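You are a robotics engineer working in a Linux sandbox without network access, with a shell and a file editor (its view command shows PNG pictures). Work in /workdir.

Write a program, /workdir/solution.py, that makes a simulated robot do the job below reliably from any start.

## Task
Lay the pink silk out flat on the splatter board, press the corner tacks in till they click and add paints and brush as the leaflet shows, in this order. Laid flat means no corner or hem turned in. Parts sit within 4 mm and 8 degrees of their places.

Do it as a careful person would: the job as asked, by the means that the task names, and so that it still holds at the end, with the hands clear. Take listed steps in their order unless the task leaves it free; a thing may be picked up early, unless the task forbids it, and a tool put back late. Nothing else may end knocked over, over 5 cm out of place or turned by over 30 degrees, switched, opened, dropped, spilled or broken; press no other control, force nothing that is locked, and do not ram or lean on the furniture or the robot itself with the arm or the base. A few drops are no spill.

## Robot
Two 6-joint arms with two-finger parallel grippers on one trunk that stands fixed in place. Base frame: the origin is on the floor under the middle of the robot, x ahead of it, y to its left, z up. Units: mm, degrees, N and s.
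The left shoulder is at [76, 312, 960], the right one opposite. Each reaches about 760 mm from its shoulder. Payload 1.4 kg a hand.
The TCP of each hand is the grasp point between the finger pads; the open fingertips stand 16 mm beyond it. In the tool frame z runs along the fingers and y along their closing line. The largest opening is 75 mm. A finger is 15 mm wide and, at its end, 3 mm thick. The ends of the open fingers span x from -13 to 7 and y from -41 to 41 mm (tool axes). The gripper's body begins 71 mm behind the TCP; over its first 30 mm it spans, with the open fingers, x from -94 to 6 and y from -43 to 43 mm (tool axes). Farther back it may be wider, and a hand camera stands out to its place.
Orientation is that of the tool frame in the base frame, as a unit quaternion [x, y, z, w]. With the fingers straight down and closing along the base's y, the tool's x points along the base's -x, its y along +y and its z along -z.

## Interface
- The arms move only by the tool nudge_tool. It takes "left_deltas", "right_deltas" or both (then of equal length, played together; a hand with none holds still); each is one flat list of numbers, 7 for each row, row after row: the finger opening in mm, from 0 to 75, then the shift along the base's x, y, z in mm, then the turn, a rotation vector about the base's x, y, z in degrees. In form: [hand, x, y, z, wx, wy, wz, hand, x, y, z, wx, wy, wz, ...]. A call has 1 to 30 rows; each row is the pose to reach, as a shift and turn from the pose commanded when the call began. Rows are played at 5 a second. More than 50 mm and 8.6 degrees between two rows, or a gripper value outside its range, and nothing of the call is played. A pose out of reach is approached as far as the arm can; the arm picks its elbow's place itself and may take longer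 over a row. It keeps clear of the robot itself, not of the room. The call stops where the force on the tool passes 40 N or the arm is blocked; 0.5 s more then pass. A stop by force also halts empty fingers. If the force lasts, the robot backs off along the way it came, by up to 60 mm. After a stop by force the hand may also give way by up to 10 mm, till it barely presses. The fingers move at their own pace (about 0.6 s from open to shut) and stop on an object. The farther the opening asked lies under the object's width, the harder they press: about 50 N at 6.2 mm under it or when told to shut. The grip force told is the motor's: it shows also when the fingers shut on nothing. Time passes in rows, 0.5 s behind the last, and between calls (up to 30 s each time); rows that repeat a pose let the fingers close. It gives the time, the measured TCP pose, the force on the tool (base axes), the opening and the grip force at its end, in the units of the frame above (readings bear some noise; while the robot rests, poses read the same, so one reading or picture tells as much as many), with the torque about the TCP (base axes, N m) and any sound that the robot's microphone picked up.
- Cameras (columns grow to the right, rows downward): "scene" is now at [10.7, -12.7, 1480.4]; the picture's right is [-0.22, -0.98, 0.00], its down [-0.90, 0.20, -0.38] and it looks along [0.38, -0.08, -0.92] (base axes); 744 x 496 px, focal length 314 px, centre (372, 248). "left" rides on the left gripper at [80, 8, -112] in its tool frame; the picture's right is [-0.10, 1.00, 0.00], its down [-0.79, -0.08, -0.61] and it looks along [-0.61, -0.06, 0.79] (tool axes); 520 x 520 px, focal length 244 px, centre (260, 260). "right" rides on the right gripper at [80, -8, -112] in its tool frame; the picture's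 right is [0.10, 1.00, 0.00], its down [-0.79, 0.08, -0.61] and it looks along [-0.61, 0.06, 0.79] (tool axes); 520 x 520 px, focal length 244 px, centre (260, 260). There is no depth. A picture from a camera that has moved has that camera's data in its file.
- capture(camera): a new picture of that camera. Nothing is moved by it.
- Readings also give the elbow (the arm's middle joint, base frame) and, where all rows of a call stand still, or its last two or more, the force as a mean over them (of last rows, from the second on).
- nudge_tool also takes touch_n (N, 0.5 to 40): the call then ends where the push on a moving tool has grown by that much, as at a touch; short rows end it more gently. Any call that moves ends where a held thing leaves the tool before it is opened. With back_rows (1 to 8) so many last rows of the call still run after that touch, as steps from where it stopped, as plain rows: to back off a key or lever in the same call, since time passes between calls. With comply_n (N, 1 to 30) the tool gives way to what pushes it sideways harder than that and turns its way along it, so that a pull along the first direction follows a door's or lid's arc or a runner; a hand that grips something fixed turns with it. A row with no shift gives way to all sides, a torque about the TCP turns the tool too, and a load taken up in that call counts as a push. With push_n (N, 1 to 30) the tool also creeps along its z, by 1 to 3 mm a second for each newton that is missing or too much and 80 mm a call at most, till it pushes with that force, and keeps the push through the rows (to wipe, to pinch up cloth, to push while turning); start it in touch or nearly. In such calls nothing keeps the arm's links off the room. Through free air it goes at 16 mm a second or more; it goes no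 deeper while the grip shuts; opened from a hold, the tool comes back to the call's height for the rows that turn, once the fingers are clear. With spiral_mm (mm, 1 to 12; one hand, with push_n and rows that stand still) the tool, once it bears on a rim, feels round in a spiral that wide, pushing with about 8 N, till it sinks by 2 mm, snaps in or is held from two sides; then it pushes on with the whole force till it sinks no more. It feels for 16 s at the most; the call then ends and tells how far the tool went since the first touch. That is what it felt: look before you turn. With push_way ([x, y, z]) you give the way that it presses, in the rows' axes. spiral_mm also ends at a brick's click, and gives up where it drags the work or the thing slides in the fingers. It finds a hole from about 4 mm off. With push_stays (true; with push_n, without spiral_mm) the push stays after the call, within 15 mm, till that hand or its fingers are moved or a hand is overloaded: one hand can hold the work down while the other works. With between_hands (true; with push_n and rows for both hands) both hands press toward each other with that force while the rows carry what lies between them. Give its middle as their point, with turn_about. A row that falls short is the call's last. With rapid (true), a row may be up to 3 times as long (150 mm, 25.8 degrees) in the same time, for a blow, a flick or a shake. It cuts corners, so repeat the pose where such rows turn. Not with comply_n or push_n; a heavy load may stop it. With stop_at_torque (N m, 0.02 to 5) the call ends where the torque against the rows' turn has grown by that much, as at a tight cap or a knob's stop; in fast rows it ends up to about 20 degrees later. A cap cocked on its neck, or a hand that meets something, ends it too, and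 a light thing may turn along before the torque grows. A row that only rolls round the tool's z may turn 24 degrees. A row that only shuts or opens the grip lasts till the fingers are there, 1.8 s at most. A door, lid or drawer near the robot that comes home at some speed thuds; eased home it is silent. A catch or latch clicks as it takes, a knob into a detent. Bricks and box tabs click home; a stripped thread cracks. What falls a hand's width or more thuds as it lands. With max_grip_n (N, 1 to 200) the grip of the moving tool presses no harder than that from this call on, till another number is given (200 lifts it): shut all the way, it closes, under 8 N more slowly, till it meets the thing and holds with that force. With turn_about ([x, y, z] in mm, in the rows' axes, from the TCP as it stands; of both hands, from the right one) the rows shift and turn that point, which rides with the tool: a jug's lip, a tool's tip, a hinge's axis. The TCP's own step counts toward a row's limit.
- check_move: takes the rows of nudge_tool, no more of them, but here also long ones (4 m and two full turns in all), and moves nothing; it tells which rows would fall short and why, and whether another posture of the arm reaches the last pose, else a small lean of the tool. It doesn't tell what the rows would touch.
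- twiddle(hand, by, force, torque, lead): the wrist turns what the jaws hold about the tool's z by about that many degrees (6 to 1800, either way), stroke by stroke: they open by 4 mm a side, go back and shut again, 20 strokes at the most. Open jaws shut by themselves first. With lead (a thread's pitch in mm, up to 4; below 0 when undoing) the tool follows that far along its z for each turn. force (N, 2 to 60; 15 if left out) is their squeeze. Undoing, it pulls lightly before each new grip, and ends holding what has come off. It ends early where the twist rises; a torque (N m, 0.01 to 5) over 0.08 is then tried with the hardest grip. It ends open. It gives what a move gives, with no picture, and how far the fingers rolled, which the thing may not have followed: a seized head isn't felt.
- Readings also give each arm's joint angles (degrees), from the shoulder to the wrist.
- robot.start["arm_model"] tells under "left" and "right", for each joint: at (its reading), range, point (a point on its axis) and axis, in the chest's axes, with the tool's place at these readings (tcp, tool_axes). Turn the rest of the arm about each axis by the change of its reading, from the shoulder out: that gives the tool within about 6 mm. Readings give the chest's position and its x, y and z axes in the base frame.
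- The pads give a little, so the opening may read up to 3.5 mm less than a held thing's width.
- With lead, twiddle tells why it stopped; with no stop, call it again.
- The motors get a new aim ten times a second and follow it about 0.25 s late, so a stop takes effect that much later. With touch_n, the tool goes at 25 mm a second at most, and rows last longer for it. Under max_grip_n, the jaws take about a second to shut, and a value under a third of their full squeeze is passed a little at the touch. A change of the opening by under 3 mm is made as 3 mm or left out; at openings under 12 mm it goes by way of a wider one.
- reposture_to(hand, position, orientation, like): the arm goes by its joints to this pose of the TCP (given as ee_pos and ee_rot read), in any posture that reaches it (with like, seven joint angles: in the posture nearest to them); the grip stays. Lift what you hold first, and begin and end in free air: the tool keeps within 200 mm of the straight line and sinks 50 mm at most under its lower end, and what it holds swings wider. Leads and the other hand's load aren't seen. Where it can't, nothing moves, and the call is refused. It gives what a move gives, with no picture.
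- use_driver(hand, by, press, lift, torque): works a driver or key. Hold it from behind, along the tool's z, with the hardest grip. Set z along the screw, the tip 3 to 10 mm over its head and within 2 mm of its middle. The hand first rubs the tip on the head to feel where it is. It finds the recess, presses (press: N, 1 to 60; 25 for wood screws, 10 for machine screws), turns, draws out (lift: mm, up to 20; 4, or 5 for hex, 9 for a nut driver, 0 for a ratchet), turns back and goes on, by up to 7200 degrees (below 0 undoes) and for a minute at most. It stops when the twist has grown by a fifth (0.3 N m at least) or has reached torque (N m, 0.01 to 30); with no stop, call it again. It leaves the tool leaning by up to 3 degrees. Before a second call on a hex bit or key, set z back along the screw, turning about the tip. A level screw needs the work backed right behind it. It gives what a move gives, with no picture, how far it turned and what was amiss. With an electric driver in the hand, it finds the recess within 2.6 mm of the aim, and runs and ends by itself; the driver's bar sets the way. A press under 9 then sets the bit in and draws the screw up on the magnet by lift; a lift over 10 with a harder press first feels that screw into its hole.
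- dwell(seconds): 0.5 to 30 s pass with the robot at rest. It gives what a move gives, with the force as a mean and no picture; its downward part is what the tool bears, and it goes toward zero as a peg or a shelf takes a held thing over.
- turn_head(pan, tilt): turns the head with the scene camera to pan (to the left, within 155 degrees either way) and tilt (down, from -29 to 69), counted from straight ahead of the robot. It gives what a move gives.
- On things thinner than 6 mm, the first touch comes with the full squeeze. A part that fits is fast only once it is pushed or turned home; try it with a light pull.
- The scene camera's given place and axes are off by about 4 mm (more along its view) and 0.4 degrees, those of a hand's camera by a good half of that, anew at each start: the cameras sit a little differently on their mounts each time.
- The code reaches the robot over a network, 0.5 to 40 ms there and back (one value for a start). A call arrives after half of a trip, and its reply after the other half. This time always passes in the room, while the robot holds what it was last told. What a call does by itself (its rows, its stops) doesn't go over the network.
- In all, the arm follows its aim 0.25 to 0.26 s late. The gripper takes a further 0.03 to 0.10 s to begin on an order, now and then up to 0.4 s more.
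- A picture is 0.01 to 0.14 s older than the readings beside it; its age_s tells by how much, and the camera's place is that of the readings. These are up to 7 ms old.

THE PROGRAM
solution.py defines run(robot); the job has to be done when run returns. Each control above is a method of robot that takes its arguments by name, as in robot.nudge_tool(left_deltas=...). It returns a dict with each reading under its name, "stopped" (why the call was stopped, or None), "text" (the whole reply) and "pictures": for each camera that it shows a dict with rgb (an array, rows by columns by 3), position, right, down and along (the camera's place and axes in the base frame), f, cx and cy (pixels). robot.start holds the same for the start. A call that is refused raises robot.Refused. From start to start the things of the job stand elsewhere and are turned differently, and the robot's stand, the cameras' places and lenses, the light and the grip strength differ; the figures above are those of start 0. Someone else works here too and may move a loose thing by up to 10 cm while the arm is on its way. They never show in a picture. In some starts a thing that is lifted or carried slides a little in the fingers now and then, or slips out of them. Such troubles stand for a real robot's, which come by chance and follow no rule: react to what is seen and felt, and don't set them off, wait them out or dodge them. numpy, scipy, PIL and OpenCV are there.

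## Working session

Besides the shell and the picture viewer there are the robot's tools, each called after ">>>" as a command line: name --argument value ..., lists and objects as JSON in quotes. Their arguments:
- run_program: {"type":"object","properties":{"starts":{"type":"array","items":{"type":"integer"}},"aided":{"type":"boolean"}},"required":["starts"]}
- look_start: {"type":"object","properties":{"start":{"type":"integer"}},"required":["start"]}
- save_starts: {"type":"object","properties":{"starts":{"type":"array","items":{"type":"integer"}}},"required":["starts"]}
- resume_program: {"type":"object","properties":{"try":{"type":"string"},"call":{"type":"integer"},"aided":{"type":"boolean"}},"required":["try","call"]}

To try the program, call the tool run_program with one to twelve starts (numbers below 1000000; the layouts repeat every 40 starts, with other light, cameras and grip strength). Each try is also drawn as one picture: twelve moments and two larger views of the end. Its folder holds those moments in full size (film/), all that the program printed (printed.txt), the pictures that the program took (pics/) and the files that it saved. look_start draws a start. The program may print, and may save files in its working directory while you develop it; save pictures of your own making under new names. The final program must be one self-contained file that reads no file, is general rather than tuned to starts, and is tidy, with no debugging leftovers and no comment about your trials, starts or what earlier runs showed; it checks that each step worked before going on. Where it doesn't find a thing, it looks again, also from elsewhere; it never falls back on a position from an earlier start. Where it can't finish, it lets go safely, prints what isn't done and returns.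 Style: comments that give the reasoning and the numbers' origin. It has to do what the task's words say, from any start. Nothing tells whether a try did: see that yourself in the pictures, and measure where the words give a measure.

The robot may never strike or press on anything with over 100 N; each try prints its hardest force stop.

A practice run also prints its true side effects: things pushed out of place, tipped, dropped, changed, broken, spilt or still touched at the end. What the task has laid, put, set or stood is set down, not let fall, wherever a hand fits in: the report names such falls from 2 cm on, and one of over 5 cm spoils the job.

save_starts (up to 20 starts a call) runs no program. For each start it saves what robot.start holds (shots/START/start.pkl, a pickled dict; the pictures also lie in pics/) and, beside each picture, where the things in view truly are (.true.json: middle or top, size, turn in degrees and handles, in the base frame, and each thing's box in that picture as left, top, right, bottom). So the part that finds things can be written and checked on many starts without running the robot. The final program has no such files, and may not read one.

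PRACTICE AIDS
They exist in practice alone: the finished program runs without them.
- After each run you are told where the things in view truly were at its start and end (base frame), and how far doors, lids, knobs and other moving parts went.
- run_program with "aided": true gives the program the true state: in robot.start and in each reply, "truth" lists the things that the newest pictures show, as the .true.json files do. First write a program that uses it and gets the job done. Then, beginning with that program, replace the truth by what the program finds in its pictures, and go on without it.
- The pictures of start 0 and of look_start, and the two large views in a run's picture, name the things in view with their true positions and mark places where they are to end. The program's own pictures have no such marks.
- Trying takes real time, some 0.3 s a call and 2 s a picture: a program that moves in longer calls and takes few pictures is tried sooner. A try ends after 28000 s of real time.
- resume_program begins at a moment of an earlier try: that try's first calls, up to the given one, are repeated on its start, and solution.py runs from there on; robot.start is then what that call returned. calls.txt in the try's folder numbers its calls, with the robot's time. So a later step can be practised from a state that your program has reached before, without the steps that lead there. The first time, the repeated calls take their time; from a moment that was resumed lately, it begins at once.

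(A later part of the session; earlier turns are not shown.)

```bash
cd /workdir; cat dev/src/40_arm.py dev/src/55_robot.py
```

```text
# ---------------------------------------------------------------- the arms

# The hand cameras' nominal mounts (place and rotation vector in the tool frame).
CAMERA_MOUNT = {"left": (vec(80, 8, -112), vec(-28.46, -31.36, 91.77)),
                "right": (vec(80, -8, -112), vec(-30.58, -27.73, 81.12))}
FINGERTIP, WIDE_OPEN, LINK_RADIUS = 16.0, 75.0, 48.0

# The motors' readings are off by joint zeros, sag under weight, play in the
# gears and the seat of the arm and of the hand. These are fitted to pictures
# of the board; below are their usual values and how far they stray.
ZERO, SAG, PLAY, SEAT, SEAT_TURN, HAND, HAND_TURN = (
    slice(0, 6), slice(6, 12), slice(12, 18), slice(18, 21), slice(21, 24), slice(24, 27), slice(27, 30))
ERROR_USUAL = np.r_[np.zeros(6), 0, 0.8, 0.7, 0.3, -0.3, 0, -0.14, -0.07, -0.08, -0.04, -0.05, -0.05,
                    np.zeros(3), 0, -0.8, 0, np.zeros(6)]
ERROR_SPREAD = np.r_[0.7, 1, 1.5, 3, 1, 2, 0.01, 0.5, 0.5, 0.3, 0.3, 0.01, [0.04] * 6,
                     17, 8, 10, 0.4, 0.5, 0.01, [0.7] * 3, [0.25] * 3]
# What that model leaves unexplained at any one pose: 0.5 mm and 0.1 degrees, with some to spare.
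POSE_NOISE = np.diag([0.7] * 3 + [0.12] * 3) ** 2
# A joint comes to rest this far short of its command (degrees), by friction.
FRICTION = vec(0.22, 0.6, 0.55, 0.35, 0.3, 0.4)
# N m for each degree that a joint's command leads its reading, measured by pressing on the board.
STIFFNESS = vec(1.4, 1.4, 1.4, 0.22, 0.22, 0.22)


def hand_hulls(opening):
    """Corner points (tool frame) of the hand's convex parts: two fingers, slide and wrist."""
    hulls = []
    for side in (-1, 1):
        y = opening / 2
        hulls.append(np.vstack([grid((-4, 7), (side * y, side * (y + 3.5)), [FINGERTIP]),
                                grid((-42, 7), (side * y, side * (y + 13)), [-30]),
                                grid((-88, 7), (side * y, side * (y + 26)), (-66, -82))]))
    return hulls + [grid((-94, 7), (-50, 50), (-68, -104)), grid((-80, -10), (-36, 36), (-100, -200))]


def hand_balls(opening):
    """The hand as balls, rows of centre (tool frame) and radius: fingers, slide, motor, camera strut, camera."""
    balls = []
    for z in (14.3, 9, 3, -5, -15, -28, -42, -58):
        back, thick = (np.interp(z, (-66, -30, FINGERTIP), sizes) for sizes in ((-88, -42, -9), (20, 12, 3.5)))
        for x in np.linspace(back + thick / 2, 7 - thick / 2, 3 if z > -20 else 4):
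            balls += [(x, side * (opening + thick) / 2, z, 0.55 * thick) for side in (-1, 1)]
    return np.vstack([balls, grid((-78, -44, -10), (-30, 0, 30), [-87], [22]), (-44, 0, -125, 38),
                      (15, 0, -118, 14), (45, 0, -118, 14), (86, 0, -120, 26)])


def find_fingertip(view, near):
    """The pixel of a dark fingertip's very end, which points up in the picture; None on a dark ground."""
    u, v = np.round(near).astype(int)
    patch = cv2.resize(view.rgb[v - 16:v + 24, u - 22:u + 22].mean(2).astype(np.float32), None, fx=4, fy=4)
    dark, light = np.percentile(patch, (4, 60))
    pieces = blobs(patch < (dark + light) / 2, 400)
    if light - dark < 50 or len(pieces) != 1 or pieces[0][0].any():
        return None
    points = pixels_of(pieces[0])
    top = points[:, 1].min()
    end = points[points[:, 1] < top + 20, 0]
    return vec(u - 22.375 + end.mean() / 4, v - 16.5 + top / 4) if np.ptp(end) < 50 else None


class Link:
    """The robot, with its newest readings."""

    def __init__(self, robot):
        self.robot = robot
        self.reply = robot.start
        self.clicks = 0

    def call(self, name, **arguments):
        try:
            self.reply = getattr(self.robot, name)(**arguments)
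        except self.robot.Refused as refusal:
            raise Trouble(f"{name} was refused: {refusal}") from refusal
        self.clicks += any(sound in self.reply["text"].partition("heard")[2] for sound in ("snap", "click"))
        return self.reply

    def picture(self, camera):
        return self.robot.capture(camera=camera)["pictures"][camera]

    def play(self, paths):
        """Run paths {arm: joint rows} of equal length together. True if nothing cut them short."""
        commands = np.array([arm.commands(path) for arm, path in paths.items()])
        # nudge_tool takes rows of up to 50 mm and 8.6 degrees; longer ones are split.
        p, R = forward(commands)
        turned = norm(rotvec((R[:, 1:] @ inverse(R[:, :-1])).reshape(-1, 3, 3))).reshape(len(paths), -1)
        splits = np.maximum(norm(np.diff(p, axis=1)) / 48, turned / 8.2).max(0).astype(int) + 1
        rows = np.concatenate([np.linspace(commands[:, k], commands[:, k + 1], count + 1)[1:]
                               for k, count in enumerate(splits)])
        for batch in np.array_split(rows, (len(rows) + 29) // 30):
            orders = {arm.name + "_deltas": arm.deltas(batch[:, k]) for k, arm in enumerate(paths)}
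            reply = self.call("nudge_tool", **orders)
            whole = not reply["stopped"] and "out of reach" not in reply["text"]
            for arm, command in zip(paths, batch[-1]):
                arm.command, arm.pushed = command, arm.push
                arm.take_note(whole)
            if not whole:
                return False
        return True


class Arm:
    """One arm, steered by where its hand truly is in the board's frame."""

    def __init__(self, link, name):
        self.link, self.name, self.side = link, name, 1 if name == "left" else -1
        self.base, self.axes = ARM_BASE[name], np.eye(3)
        self.errors, self.covariance = ERROR_USUAL.copy(), np.diag(ERROR_SPREAD ** 2)
        self.sightings, self.tips = [], []
        self.mount, self.mount_axes = CAMERA_MOUNT[name][0], turn(CAMERA_MOUNT[name][1])
        self.opening = WIDE_OPEN
        self.q = self.read_joints()
        self.command = self.q.copy()
        self.way = np.zeros(6)      # which way each joint was last driven, -1 to 1
        self.slack = np.zeros(6)    # on which side of its play each joint rests
        self.droop = np.zeros(6)    # command minus reading that is not friction
        self.friction = FRICTION.copy()
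        self.local = np.zeros(3)    # what the last picture added to the model, good near there
        self.push = np.zeros(3)     # the force that the hand is to put on its work by the end of the next move
        self.pushed = np.zeros(3)
        self.touching = False
        self.held = None            # the part in the fingers, in the tool frame
        self.gain = np.ones(3)

    def read_joints(self):
        """The joint readings, whose rounding is made good by the finer reading of the TCP's place."""
        reply = self.link.reply
        swing, shoulder, _, elbow, pitch, yaw, roll = reply[self.name + "_joint angles"]
        q = vec(-self.side * swing, shoulder, elbow, pitch, self.side * (yaw - 90), self.side * roll)
        miss = reply[self.name + "_ee_pos"] - ARM_BASE[self.name] - forward(q)[0]
        return q + np.degrees(np.linalg.pinv(levers(q).T) @ miss / 1000)

    @property
    def width(self):
        return self.link.reply[self.name + "_gripper_width"]

    @property
    def force(self):
        return self.axes @ self.link.reply[self.name + "_ft_force"]

    def model(self, q, slack, e):
        p, R = forward(q + e[..., ZERO] + e[..., SAG] * gravity_load(q) + e[..., PLAY] * slack)
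        seat = self.axes @ turn(e[..., SEAT_TURN])
        return (self.base + e[..., SEAT] + apply(seat, p + apply(R, e[..., HAND])),
                seat @ R @ turn(e[..., HAND_TURN]))

    def pose(self, q=None):
        """True TCP pose, now or at other joint readings."""
        p, R = self.model(self.q if q is None else q, self.slack, self.errors)
        return p + self.local, R

    def balls(self, q, opening):
        """Centres (n, balls, 3) and radii of balls that cover hand and arm at n joint readings."""
        p, R = self.pose(q)
        hand, (a, b, c) = hand_balls(opening), link_angles(q)
        outward = heading(q[:, 0]) @ self.axes.T
        chain = [p - R @ WRIST_TO_TCP]
        for lean, length, count in ((c, WRIST_LINK, 1), (b, FOREARM, 4), (a, UPPER_ARM / 4, 1)):
            for _ in range(count):
                chain.append(chain[-1] - length / count * (sin(lean)[:, None] * outward + cos(lean)[:, None] * UP))
        return (np.concatenate([p[:, None] + hand[:, :3] @ inverse(R), np.stack(chain, 1)], 1),
                np.r_[hand[:, 3], [LINK_RADIUS] * len(chain)])

    def joints(self, p, R):
        """Joint readings at which the TCP truly has these poses."""
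        e = self.errors
        unseat = inverse(self.axes @ turn(e[SEAT_TURN]))
        R = unseat @ R @ inverse(turn(e[HAND_TURN]))
        q = backward(apply(unseat, p - self.local - self.base - e[SEAT]) - R @ e[HAND], R) - e[ZERO]
        q = q - e[SAG] * gravity_load(q - e[SAG] * gravity_load(q)) - e[PLAY] * self.slack
        # A joint that turns back has to cross its play first.
        return q - e[PLAY] * (np.clip(self.slack + (q - self.q) / 0.1, -1, 1) - self.slack)

    # ---- seeing

    def camera(self, q, slack, e):
        p, R = self.model(q, slack, e)
        return p + R @ self.mount, R @ self.mount_axes

    def camera_slopes(self, q, slack):
        """Camera poses at n readings, and their change with each error of the model (n, 6, errors)."""
        nudged = self.errors + np.vstack([0 * self.errors, np.eye(len(self.errors)) * 0.01])
        p, R = self.camera(q[:, None], slack[:, None], nudged)
        turned = rotvec((R[:, 1:] @ inverse(R[:, :1])).reshape(-1, 3, 3)).reshape(len(q), -1, 3)
        return p[:, 0], R[:, 0], inverse(np.concatenate([p[:, 1:] - p[:, :1], turned], -1)) * 100

    def refit(self):
        """Fit the arm's errors to all sightings of the board so far."""
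        q, slack, seen_p, seen_R, A, b = (np.array(column) for column in zip(*self.sightings))
        prior = np.diag(ERROR_SPREAD ** -2.0)
        for sweep in range(3):
            p, R, slopes = self.camera_slopes(q, slack)
            miss = b - apply(A, np.hstack([p - seen_p, rotvec(R @ inverse(seen_R))]))
            # After the first sweep, a sighting that disagrees with the rest loses its say.
            weight = 1 / np.sqrt(1 + (norm(miss) / 5) ** 2 * (sweep > 0))
            J = (A @ slopes * weight[:, None, None]).reshape(-1, len(prior))
            self.covariance = np.linalg.inv(J.T @ J + prior)
            pull = J.T @ (miss * weight[:, None]).ravel() - prior @ (self.errors - ERROR_USUAL)
            self.errors = self.errors + self.covariance @ pull

    def fit_mount(self, picture):
        """Find the camera's seat on the hand from where it sees the open fingertips."""
        view = View(picture, CAMERA_MOUNT[self.name][0], self.mount_axes)
        ends = grid([6.3], (-self.width / 2 - 1.8, self.width / 2 + 1.8), [FINGERTIP])
        found = [find_fingertip(view, uv) for uv in view.project(ends)]
        if all(uv is not None for uv in found):
            across = [np.eye(3) - np.outer(d, d) for d in view.rays(np.array(found))]
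            self.tips.append(np.linalg.solve(sum(across), sum(M @ end for M, end in zip(across, ends))))
            self.mount = np.median(self.tips, 0)

    def look(self, covers):
        """A picture with its true pose. The board, where it shows, corrects the arm's model."""
        picture = self.link.picture(self.name)
        if self.width > 70 and len(self.tips) < 7:
            self.fit_mount(picture)
        (p,), (R,), (slopes,) = self.camera_slopes(self.q[None], self.slack[None])
        view = View(picture, p, R)
        tcp, axes = self.model(self.q, self.slack, self.errors)
        for hull in hand_hulls(self.width):
            view.hide(tcp + hull @ axes.T, 2 if self.tips else 8)
        bare = view.free.copy()
        for hull in covers:
            view.hide(hull, 2)
        # A hand that bears on something is bent by it; such a picture says little about the free arm.
        noise = POSE_NOISE * (9 if self.touching else 1)
        covariance = slopes @ self.covariance @ slopes.T + noise
        if len(self.sightings) < 2:
            aim_at_board(view)
        fit = track_board(view, covariance)
        if fit is None:
            view.p, view.R = p + self.local, R
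        else:
            A, b = fit
            soften = np.linalg.inv(np.linalg.cholesky(np.eye(6) + A @ noise @ A.T))
            self.sightings.append((self.q, self.slack, view.p, view.R, soften @ A, soften @ b))
            self.refit()
            seen = view.p - view.R @ self.mount_axes.T @ self.mount
            self.local = seen - self.model(self.q, self.slack, self.errors)[0]
        view.balance(self.gain)
        view.free, self.gain = bare, view.gain
        return view

    # ---- moving

    def commands(self, path):
        """The present command and one for each row. Each joint is led by its friction and its share of the push.

        A command that simply lay deeper would also push sideways, as the arm is much stiffer along itself.
        """
        last, rows = self.q, [self.command]
        for q, push in zip(path, np.linspace(self.pushed, self.push, len(path) + 1)[1:]):
            self.way, last = np.clip(self.way + (q - last) / 0.05, -1, 1), q
            rows.append(q + self.droop + self.friction * self.way + levers(q) @ push / STIFFNESS)
        return rows

    def deltas(self, commands):
        """Joint commands as the rows that nudge_tool and check_move take."""
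        p, R = forward(np.vstack([self.command, commands]))
        return np.c_[[self.opening] * len(commands), p[1:] - p[0], rotvec(R[1:] @ R[0].T)].ravel().tolist()

    def take_note(self, as_ordered):
        """After a move, learn from how far each joint trails its command."""
        q = self.read_joints()
        moved, self.q = q - self.q, q
        far = abs(moved) > 1
        self.slack = np.where(far, self.way, np.clip(self.slack + moved / 0.12, -1, 1))
        self.local = self.local * np.exp(-abs(moved).max() / 25)
        if not as_ordered:
            # A call that is cut short leaves the command about where the arm is.
            self.command, self.push, self.pushed = q + self.droop, np.zeros(3), np.zeros(3)
        elif not self.touching:
            trail = self.command - q - self.droop
            driven = (abs(self.way) > 0.9) & (abs(moved) > 0.1)
            surprise = np.where(driven, trail - self.friction * self.way,
                                trail - np.clip(trail, -self.friction, self.friction))
            # Weight explains up to a degree. Beyond that the command itself was not where it was thought to be.
            usual = np.clip(surprise, -1, 1)
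            self.command = self.command - (surprise - usual)
            self.droop = self.droop + 0.8 * usual
            self.friction = np.clip(self.friction + 0.1 * usual * self.way * driven, FRICTION / 2, FRICTION * 2)

    def line(self, p, R=None, step=30.0, rows=0):
        """Joint rows along a straight line to a pose: so many, or else `step` mm apart."""
        p0, R0 = self.pose()
        w = np.zeros(3) if R is None else rotvec(R @ R0.T)
        count = rows or int(max(norm(p - p0) / step, norm(w) / min(6.0, step / 2))) + 1
        t = np.arange(1, count + 1)[:, None] / count
        return self.joints(p0 + t * (p - p0), turn(t * w) @ R0)

    def allowed(self, p, R):
        """Whether the robot's own guard lets the hand come down to this pose."""
        above, goal = self.joints(np.array([p + 50 * UP, p]), R)
        rows = self.deltas(np.vstack([np.linspace(self.command, above, 6)[1:], goal]))
        text = self.link.robot.check_move(**{self.name + "_deltas": rows})["text"]
        return "6" not in text.split("(")[0]  # the rows that fall short are listed before the reason

    def follow(self, path):
        if joint_room(path).min() < min(0.0, joint_room(self.q)) - 3:
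            raise Trouble(f"out of the {self.name} arm's reach")
        return self.link.play({self: path})

    def move(self, p, R=None, step=30.0):
        if not self.follow(self.line(p, R, step)):
            raise Trouble(f"the {self.name} arm was stopped")

    def settle(self, p, R, within=0.7):
        """Creep up on a pose until the readings say that it is reached."""
        for _ in range(4):
            if norm(self.pose()[0] - p) < within:
                break
            self.move(p, R)

    def grip(self, opening):
        """Work the fingers while the arm keeps its command."""
        self.opening = opening
        if self.link.call("nudge_tool", **{self.name + "_deltas": [float(opening)] + [0.0] * 6})["stopped"]:
            self.take_note(False)
        self.q = self.read_joints()


# --------------------------------------------------------------- the robot

# Views of the board with the joints well spread, to fit an arm's errors: aim, distance, yaw, lean, roll.
CALIBRATION = (((-20, 60), 290, 0, 5, 0), ((0, 120), 260, 25, 20, -40), ((-40, 0), 240, -30, 15, 50),
               ((20, 60), 250, 0, 40, 0), ((-60, 100), 240, -60, 25, 20), ((-60, -40), 240, 60, 25, -20))


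class Robot:
    """Both arms and the head, looking and moving about the room."""

    def __init__(self, robot):
        self.link = Link(robot)
        self.left, self.right = self.arms = [Arm(self.link, name) for name in HANDS]
        self.head = self.room = None
        self.head_gain = np.ones(3)

    def find_board(self):
        for arm in self.arms:
            arm.follow(joint_line(arm.q, PARKED[arm.name]))
        for pan, tilt in ((0, 58), (-20, 52), (20, 52)):
            self.link.call("turn_head", pan=pan, tilt=tilt)
            view = View(self.link.picture("scene"))
            p, R = view.p, view.R
            origin, axes = search_board(view)
            view.p, view.R = axes.T @ (p - origin), axes.T @ R
            if track_board(view, np.diag([40, 40, 30, 0.3, 0.3, 4.0]) ** 2):
                break
        else:
            raise Trouble("the splatter board is not to be seen")
        self.head = (view.p, view.R)
        axes = rot("z", rotvec(view.R @ R.T)[2])
        for arm in self.arms:
            arm.base, arm.axes = view.p + axes @ (arm.base - p), axes
        self.room = Room(self.arms)
        self.room.chart([self.overview()])

    def calibrate(self, arm):
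        for aim, distance, yaw, lean, roll in CALIBRATION:
            self.look_at(arm, vec(*aim, 0), distance, arm.side * yaw, lean, arm.side * roll)
        if len(arm.sightings) < 3:
            raise Trouble(f"the {arm.name} hand's camera does not find the board")

    def overview(self):
        view = View(self.link.picture("scene"), *self.head)
        self.room.mask(view)
        view.balance(self.head_gain)
        self.head_gain = view.gain
        return view

    def look(self, arm):
        parts = self.room.loose + self.room.placed + [a.held.moved(*a.pose()) for a in self.arms if a.held]
        view = arm.look([self.room.holder.corners()] + [part.solid().corners() for part in parts])
        self.room.mask(view, arm)
        return view

    def look_at(self, arm, aim, distance, *posture):
        """A list with the view, or an empty one if the hand can't get there."""
        arm.opening = WIDE_OPEN
        for q in self.room.viewpoints(arm, aim, distance, *posture)[:60:20]:
            with suppress(Trouble):
                self.travel(arm, q)
                return [self.look(arm)]
        return []

    def travel(self, arm, q, ignore=None):
        for _ in range(2):
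            if arm.follow(self.room.route(arm, q, ignore)):
                return
        raise Trouble(f"the {arm.name} arm was stopped on its way")

    def ease(self, arm):
        """Take the push off without moving the part."""
        p, R = arm.pose()
        # The readings sink by 0.15 mm for each newton while the hand stays where it is.
        rows, arm.push = np.tile(arm.joints(p - 0.15 * arm.push, R), (2 + int(norm(arm.push) / 4), 1)), 0 * UP
        arm.follow(rows)

    def park(self, arm):
        if abs(arm.q - PARKED[arm.name]).max() > 3:
            self.travel(arm, PARKED[arm.name])
```

```bash
cd /workdir; cat dev/src/60_silk.py; cat solution.py; cat dev/rec.py
```

```text
# ---------------------------------------------------------- laying the silk

# The spot of the fingers' ends (tool frame) that touches first.
TIP = vec(4, 0, FINGERTIP)
# Pictures brighter than this burn out both silk and board.
GLARE = 1.12
# Fingers that start less than 40 mm apart raise no fold. They pinch just inside a corner and close across
# the hem that is to be held: a slanting pinch would draw the corner into a cone and roll a hem under.
PINCH, FROM_HEM, FROM_SIDE = 42.0, 29.0, 16.0
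# Pressed on with so many newtons, the silk goes with the fingers and slips on the board.
DRAG = 6.0
# Where the pinched corners go: x, height and the hands' forward lean. The silk hangs free, its lower hem is
# set down beyond the square and drawn back into it. The held hem stays clear until the end, or it would tuck under.
LAYING = ((-70, 80, 0), (-10, 225, 40), (150, 225, 70), (145, 190, 66), (110, 160, 60), (50, 110, 45),
          (-10, 60, 20), (-55, 30, 0), (-74, 20, -10))


class Laying:
    """Getting the silk onto the board, flat and square."""

    def __init__(self, robot):
        self.robot, self.room = robot, robot.room

    def inspect(self, close=False):
        """The silk as the head sees it, and a hand as well if `close` or if the head is dazzled."""
        robot = self.robot
        for arm in robot.arms:
            robot.park(arm)
        views = [robot.overview()]
        dazzled = bool(views[0].gain.max() > GLARE)
        arm = robot.left if robot.right.gain.max() > max(GLARE, robot.left.gain.max()) else robot.right
        for aim, twist in [((0, 0, 0), 0)] * (close or dazzled) + [((-40, -150, 0), 40), ((-40, -330, 0), 0)] * dazzled:
            views += robot.look_at(arm, vec(*aim), 340, twist, 10, twist)
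        silk = Silk(views[dazzled:] or views)
        log("silk", silk)
        return silk

    def hover(self, arm, spot, R, opening):
        """Bring the fingertips over this spot, and have the hand's camera tell where exactly they are."""
        arm.opening = opening
        self.robot.travel(arm, arm.joints(spot - R @ TIP + HOVER * UP, R))
        return self.robot.look(arm)

    def press_on(self, arm, spot, R):
        p = spot - R @ TIP
        arm.move(p + 8 * UP, R, step=15)
        arm.settle(p + 5 * UP, R, 1.5)
        arm.touching, arm.push = True, -DRAG * UP
        arm.move(p + UP, R, step=1.5)

    def let_go(self, arm):
        self.robot.ease(arm)
        if arm.opening < PINCH:
            arm.grip(PINCH)
        self.lift(arm)

    def lift(self, arm):
        arm.push = 0 * UP
        arm.move(arm.pose()[0] + 15 * UP, step=6)
        arm.touching = False
        arm.move(arm.pose()[0] + 35 * UP)

    def handiest(self, arm, spots, R, opening):
        """Cost and axes of the least awkward of these ways to have the fingertips at the spots."""
        cost = sum(self.room.costs(arm, spot + 8 * UP - R @ TIP, R, opening) for spot in spots)
        cost = cost + ((angle_between(R[:, :, 2], -UP) - 22) / 15) ** 2
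        return cost.min(), R[cost.argmin()]

    def pinch_pose(self, arm, corner):
        """Cost, spot and axes for a pinch. The hand leans away from the hem, to leave the other hand room."""
        hem, side = (corner.ahead, corner.behind)[::arm.side]
        along = unit(hem + np.cross(side, UP) * arm.side)
        spot = corner.place + FROM_SIDE * along + FROM_HEM * np.cross(UP, along) * arm.side
        spot[2] = ground(spot)
        cost, R = self.handiest(arm, [spot], tool(bearing(along), np.arange(0, 46, 5)), PINCH)
        return cost, spot, R

    def pinch(self, arm, spot, R):
        self.hover(arm, spot, R, PINCH)
        self.press_on(arm, spot, R)
        log("pressing", arm.pose()[0] + R @ TIP - spot, arm.force)
        arm.grip(0)
        self.check_hold(arm)
        arm.push = 0 * UP
        arm.move(spot - R @ TIP + 6 * UP, R, step=3)
        arm.touching = False

    def check_hold(self, *arms):
        log("widths", [arm.width for arm in arms])
        # A single fold reads 1.5 mm or more.
        if min(arm.width for arm in arms) < 0.7:
            raise Trouble("the silk is not in the fingers")

    def move_both(self, x, z, lean, span=SILK_SIZE - 2 * FROM_SIDE - 4, step=20.0):
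        goals = {}
        for arm in self.robot.arms:
            R = rot("y", -lean) @ tool(-90 * arm.side, 20)
            goals[arm] = (vec(x, arm.side * span / 2, z) - R @ TIP, R)
        rows = max(len(arm.line(*goal, step)) for arm, goal in goals.items())
        if not self.robot.link.play({arm: arm.line(*goal, rows=rows) for arm, goal in goals.items()}):
            raise Trouble("the arms were stopped while they held the silk")

    def spread(self, poses):
        """Take the silk by two corners, let it hang and lay it into the square."""
        arms = self.robot.arms
        for arm, (_, spot, R) in zip(arms, poses):
            self.pinch(arm, spot, R)
        show("pinched", *arms)
        for k, waypoint in enumerate(LAYING):
            self.move_both(*waypoint)
            self.check_hold(*arms)
            if k in (2, 8): show("lay", *arms)
        rest = FROM_HEM + PINCH / 2 - SILK_SIZE / 2
        self.move_both(rest, 5, 0, step=6)
        for arm in arms:
            arm.touching, arm.push = True, -DRAG * UP
        # Leaning a little, the hands open with only their near fingers on the silk, which draw the fold out.
        self.move_both(rest, 1, 6, step=3)
        for arm in arms:
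            arm.opening = PINCH
        self.move_both(rest - 2, 2, 6, step=0.6)
        show("opened", *arms)
        self.move_both(rest - PINCH / 2, 3, 6, SILK_SIZE - 2 * FROM_SIDE, step=4)
        show("drawn", *arms)
        for arm in arms:
            self.lift(arm)

    def slide(self, spot, shift):
        """Put shut fingers on the silk at this spot and draw it along."""
        choices = []
        for arm in self.robot.arms:
            turns = grid(np.arange(-60, 61, 30) + bearing(spot - arm.base), np.arange(5, 51, 9))
            choices.append((*self.handiest(arm, [spot, spot + shift], tool(*turns.T), 0), arm))
        cost, R, arm = min(choices, key=lambda choice: choice[0])
        if cost == np.inf:
            raise Trouble("no hand reaches that part of the silk")
        self.robot.park(self.room.other(arm))
        self.hover(arm, spot, R, 0)
        self.press_on(arm, spot, R)
        start = arm.pose()[0]
        goal = vec(*(start + shift)[:2], (spot - R @ TIP)[2] + 1)
        arm.move(goal, R, step=4)
        # Friction holds the soft arm back; what is still missing is added once.
        arm.move(goal + (goal - arm.pose()[0]) * (1, 1, 0), R, step=4)
        log("slid", arm.name, spot, shift, arm.pose()[0] - start, arm.force)
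        self.robot.ease(arm)
        self.lift(arm)

    def straighten(self, silk):
        """Draw the corner that falls shortest out to its place. Pushing would only raise a fold."""
        quarter = vec(*max(HOLES, key=lambda quarter: norm(np.maximum(silk.shortfall(quarter), 0))))
        short = silk.shortfall(quarter)
        self.slide(vec(*quarter * (SILK_SIZE / 2 - 20 - short), 0), vec(*quarter * short, 0))


import sys,os,pickle,traceback; sys.path.insert(0,'/workdir/dev')
import rec,sol
from sol import *
def run(robot):
    robot=rec.start(robot);log=sol.log;show=sol.show;V=robot.k//40%4
    try:
        r=Robot(robot);r.find_board();r.calibrate(r.left);r.park(r.left);r.calibrate(r.right);L=Laying(r);a=r.right
        s=L.inspect();c,d=s.hems()[0]
        Y=np.clip(0.3*(r.left.base+r.right.base)[1]/2+10,0,60)
        def go(x,y,z,yaw=0):
            for lean in range(0,50,4):
                R=turn(lean*np.cross(heading(bearing(vec(x,y,0)-a.base)),UP))@tool(yaw);p=vec(x,y,z)-R@TIP
                if joint_room(a.joints(p,R))>4:break
            a.move(p,R,step=20)
        if V<3:
            n=np.cross(UP,unit(d.place-c.place));spot=(c.place+d.place)/2+80*n+10*UP;R=tool(bearing(n))
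            L.hover(a,spot,R,70);a.move(spot-R@TIP,R,step=15);a.grip(0);log(a.width)
            z=(80,55,110)[V]
            go(*spot[:2],z);go(-50,Y,z);show('mid');go(-45,Y,min(z,75));go(60,Y,12)
        else:
            n=unit(c.ahead+c.behind);spot=c.place+65*n;R=tool(bearing(n));L.pinch(a,spot,R);w=bearing(n)
            go(*spot[:2],75,w);go(-50,140,75,w);show('mid');go(-45,120,55,w);go(-25,60,10,w)
        a.grip(75);L.lift(a)
        s=L.inspect()
        H=[[L.pinch_pose(arm,c) for arm,c in zip(r.arms,h)] for h in s.hems()]
        log([[p[0] for p in h] for h in H])
        h=min(H,key=lambda h:h[0][0]+h[1][0]);assert h[0][0]+h[1][0]<np.inf
        rec.snap(L);L.spread(h)
        for k in range(7):
            s=L.inspect(k==0)
            if s.misses.max()<2.5 or s.misses.mean()>25:break
            L.straighten(s)
        L.inspect(True)
    except Exception: log(traceback.format_exc()[-500:])
"""Recorder for practice runs: wraps the robot, logs to out.txt, pickles views."""
import sys,pickle,time,traceback,numpy as np
np.set_printoptions(precision=1,suppress=True,linewidth=200)
import sol
class Rec:
    def __init__(s,robot):
        s._r=robot;s.start=robot.start;s.Refused=robot.Refused;s.n=0;s.truth=robot.start.get('truth');s.f=open('replies.pkl','wb');s.t=0
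        pickle.dump((0,'start',{},robot.start),s.f)
    def __getattr__(s,name):
        def f(**kw):
            s.n+=1
            r=getattr(s._r,name)(**kw);s.truth=r.get('truth',s.truth);s.t=r.get('t',s.t)
            pickle.dump((s.n,name,kw,r),s.f);s.f.flush()
            if name!='check_move':
                odd=[l for l in r['text'].split('\n') if not l.startswith(('t:','left_','right_','chest','head','taken','left joints','right joints'))]
                if odd or r['stopped']: print(f'  [{s.n}]',r['stopped'],'|'.join(odd)[:260])
            return r
        return f
def tsilk():
    s=[t for t in R.truth or [] if t['name']=='pink silk']
    return f"T{(np.array(s[0]['own_corners'])-R.B).round().astype(int).tolist()} {s[0]['lies_open']} top{s[0]['top_z']-760:.0f}".replace(', ',' ') if s else ''
def fmt(x):
    if isinstance(x,sol.Silk):
        m=x.misses
        if m.mean()<25:return f"short {np.array([x.shortfall(q) for q in((1,1),(1,-1),(-1,-1),(-1,1))]).ravel()} miss {m.max(1)} flaws {np.array([c.flaw for c in x.corners[:4]])} "+tsilk()
        return ' '.join(f'({c.place[0]:.0f},{c.place[1]:.0f} {sol.bearing(c.ahead):.0f} f{c.flaw:.1f})' for c in x.corners[:4])+f' hems{len(x.hems())} '+tsilk()
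    if isinstance(x,sol.Part):
        s=f'<{x.name} {x.centre} tilt {sol.angle_between(x.axis,sol.UP):.0f}@{sol.bearing(x.axis):.0f} q{x.quality:.2f}'
        T=[t for t in R.truth or [] if x.name.split()[-1]==t['name'].split()[-1] and (x.shape is not sol.POT or x.colour in t['name'])]
        if T:
            t=min(T,key=lambda t:sol.norm(t['centre']-R.B-x.centre));s+=f" err {x.centre-(t['centre']-R.B)} t{t['tilt']}"
        return s+'>'
    return round(float(x),2) if isinstance(x,(float,np.floating)) else x
def start(robot):
    global R
    sys.stdout=open('out.txt','w',buffering=1);R=Rec(robot)
    import os
    R.k=int(os.getcwd().split('start')[-1].split('_')[0]);R.B=LAY[R.k%40][0]
    sol.log=lambda *a:print(f'[{R.n} {R.t:.0f}s]',*[fmt(x) for x in a])
    init=sol.Robot.__init__
    def ini(s,r):init(s,r);R.rob=s
    sol.Robot.__init__=ini
    def show(t,*arms):
        for a in arms:R.capture(camera=a.name)
        R.capture(camera='scene');sol.log(t,tsilk(),*[a.force for a in arms])
    sol.show=show
    ov=sol.Robot.overview
    def o(s):
        v=ov(s);v.n=R.n;pickle.dump(dict(n=R.n,cam='scene',p=v.p,R=v.R,free=np.packbits(v.free>0),gain=v.gain,truth=R.truth),vf);vf.flush();return v
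    sol.Robot.overview=o
    vf=open('views.pkl','wb');look=sol.Arm.look
    def lk(s,*a,**k):
        n=len(s.sightings);v=look(s,*a,**k);v.n=R.n
        pickle.dump(dict(n=R.n,cam=s.name,p=v.p,R=v.R,free=np.packbits(v.free>0),tcp=s.pose(),width=s.width,board=len(s.sightings)>n,local=s.local,gain=v.gain,held=s.held and (s.held.foot,s.held.axis),truth=R.truth),vf);vf.flush();return v
    sol.Arm.look=lk
    return R
sol.Shape.__reduce__=lambda s:{id(sol.TACK):'TACK',id(sol.POT):'POT',id(sol.BRUSH):'BRUSH'}[id(s)]
sol.Link.__getstate__=lambda s:dict(s.__dict__,robot=None)
def snap(o):
    pickle.dump(o,open(f'snap{R.n}.pkl','wb'))
def restore(run,n,robot=None):
    o=pickle.load(open(f'/workdir/runs/{run}/snap{n}.pkl','rb'))
    if robot:o.robot.link.robot=robot;robot.n=n
    return o
def load(f):
    f=open(f,'rb');o=[]
    while 1:
        try:o.append(pickle.load(f))
        except Exception: return o
def views(d):
    rep={r[0]:r[3] for r in load(d+'/replies.pkl')};o={}
    for x in load(d+'/views.pkl'):
        v=sol.View(rep[x['n']]['pictures'][x['cam']],x['p'],x['R']);v.free=np.unpackbits(x['free'])[:v.free.size].reshape(v.free.shape).astype('f4');v.x=x;v.gain=x.get('gain',v.gain);v.n=x['n'];o[x['n']]=v
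    return o
def old():
    o={}
    for k,(rgb,f,c,p,R,free,b) in pickle.load(open('/workdir/dev/old_views.pkl','rb')).items():
        v=sol.View(dict(rgb=rgb,f=f,cx=c[0],cy=c[1]),p,R);v.free=np.unpackbits(free)[:v.free.size].reshape(v.free.shape).astype('f4');v.board=b;o[k]=v
    return o
LAY=pickle.load(open('/workdir/dev/layouts.pkl','rb'))
def zoom(v,c,mm=35,px=380):
    """virtual camera looking at c, up is up; returns View"""
    import cv2
    z=sol.unit(c-v.p);x=sol.unit(np.cross(z,sol.UP));d=sol.norm(c-v.p)
    w=sol.View(dict(rgb=np.zeros((px,px,3),'u1'),f=px/2/mm*d,cx=px/2,cy=px/2),v.p,np.column_stack([x,np.cross(z,x),z]))
    uv=v.project(w.p+100*w.rays(sol.grid(range(px),range(px))[:,::-1])).reshape(px,px,2).astype('f4')
    w.rgb=cv2.remap(v.rgb,uv[...,0],uv[...,1],cv2.INTER_CUBIC);return w
def sheet(name,ims,cols):
    import cv2
    h=max(i.shape[0] for i in ims);w=max(i.shape[1] for i in ims);m=np.zeros(((len(ims)+cols-1)//cols*h,min(cols,len(ims))*w,3),'u1')
    for k,i in enumerate(ims):m[k//cols*h:k//cols*h+i.shape[0],k%cols*w:k%cols*w+i.shape[1]]=i
    cv2.imwrite(f'/workdir/v/{name}.png',m[...,::-1])
def scenes(ks=range(40)):
    SV=pickle.load(open('/workdir/dev/scene_poses.pkl','rb'))
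    for k in ks:
        v=sol.View(pickle.load(open(f'/workdir/shots/{k}/start.pkl','rb'))['pictures']['scene'],*SV[k][:2]);v.balance(np.ones(3));yield k,v
def draw(v,part,mm=35,px=200,text=''):
    import cv2
    w=zoom(v,part.centre,mm,px)
    for u in w.project(part.contour(v)[0]):cv2.circle(w.rgb,tuple(np.round(u).astype(int)),0 if px<250 else 1,(255,0,255),-1)
    cv2.putText(w.rgb,text,(3,12),0,.4,(255,0,0));return w.rgb
```

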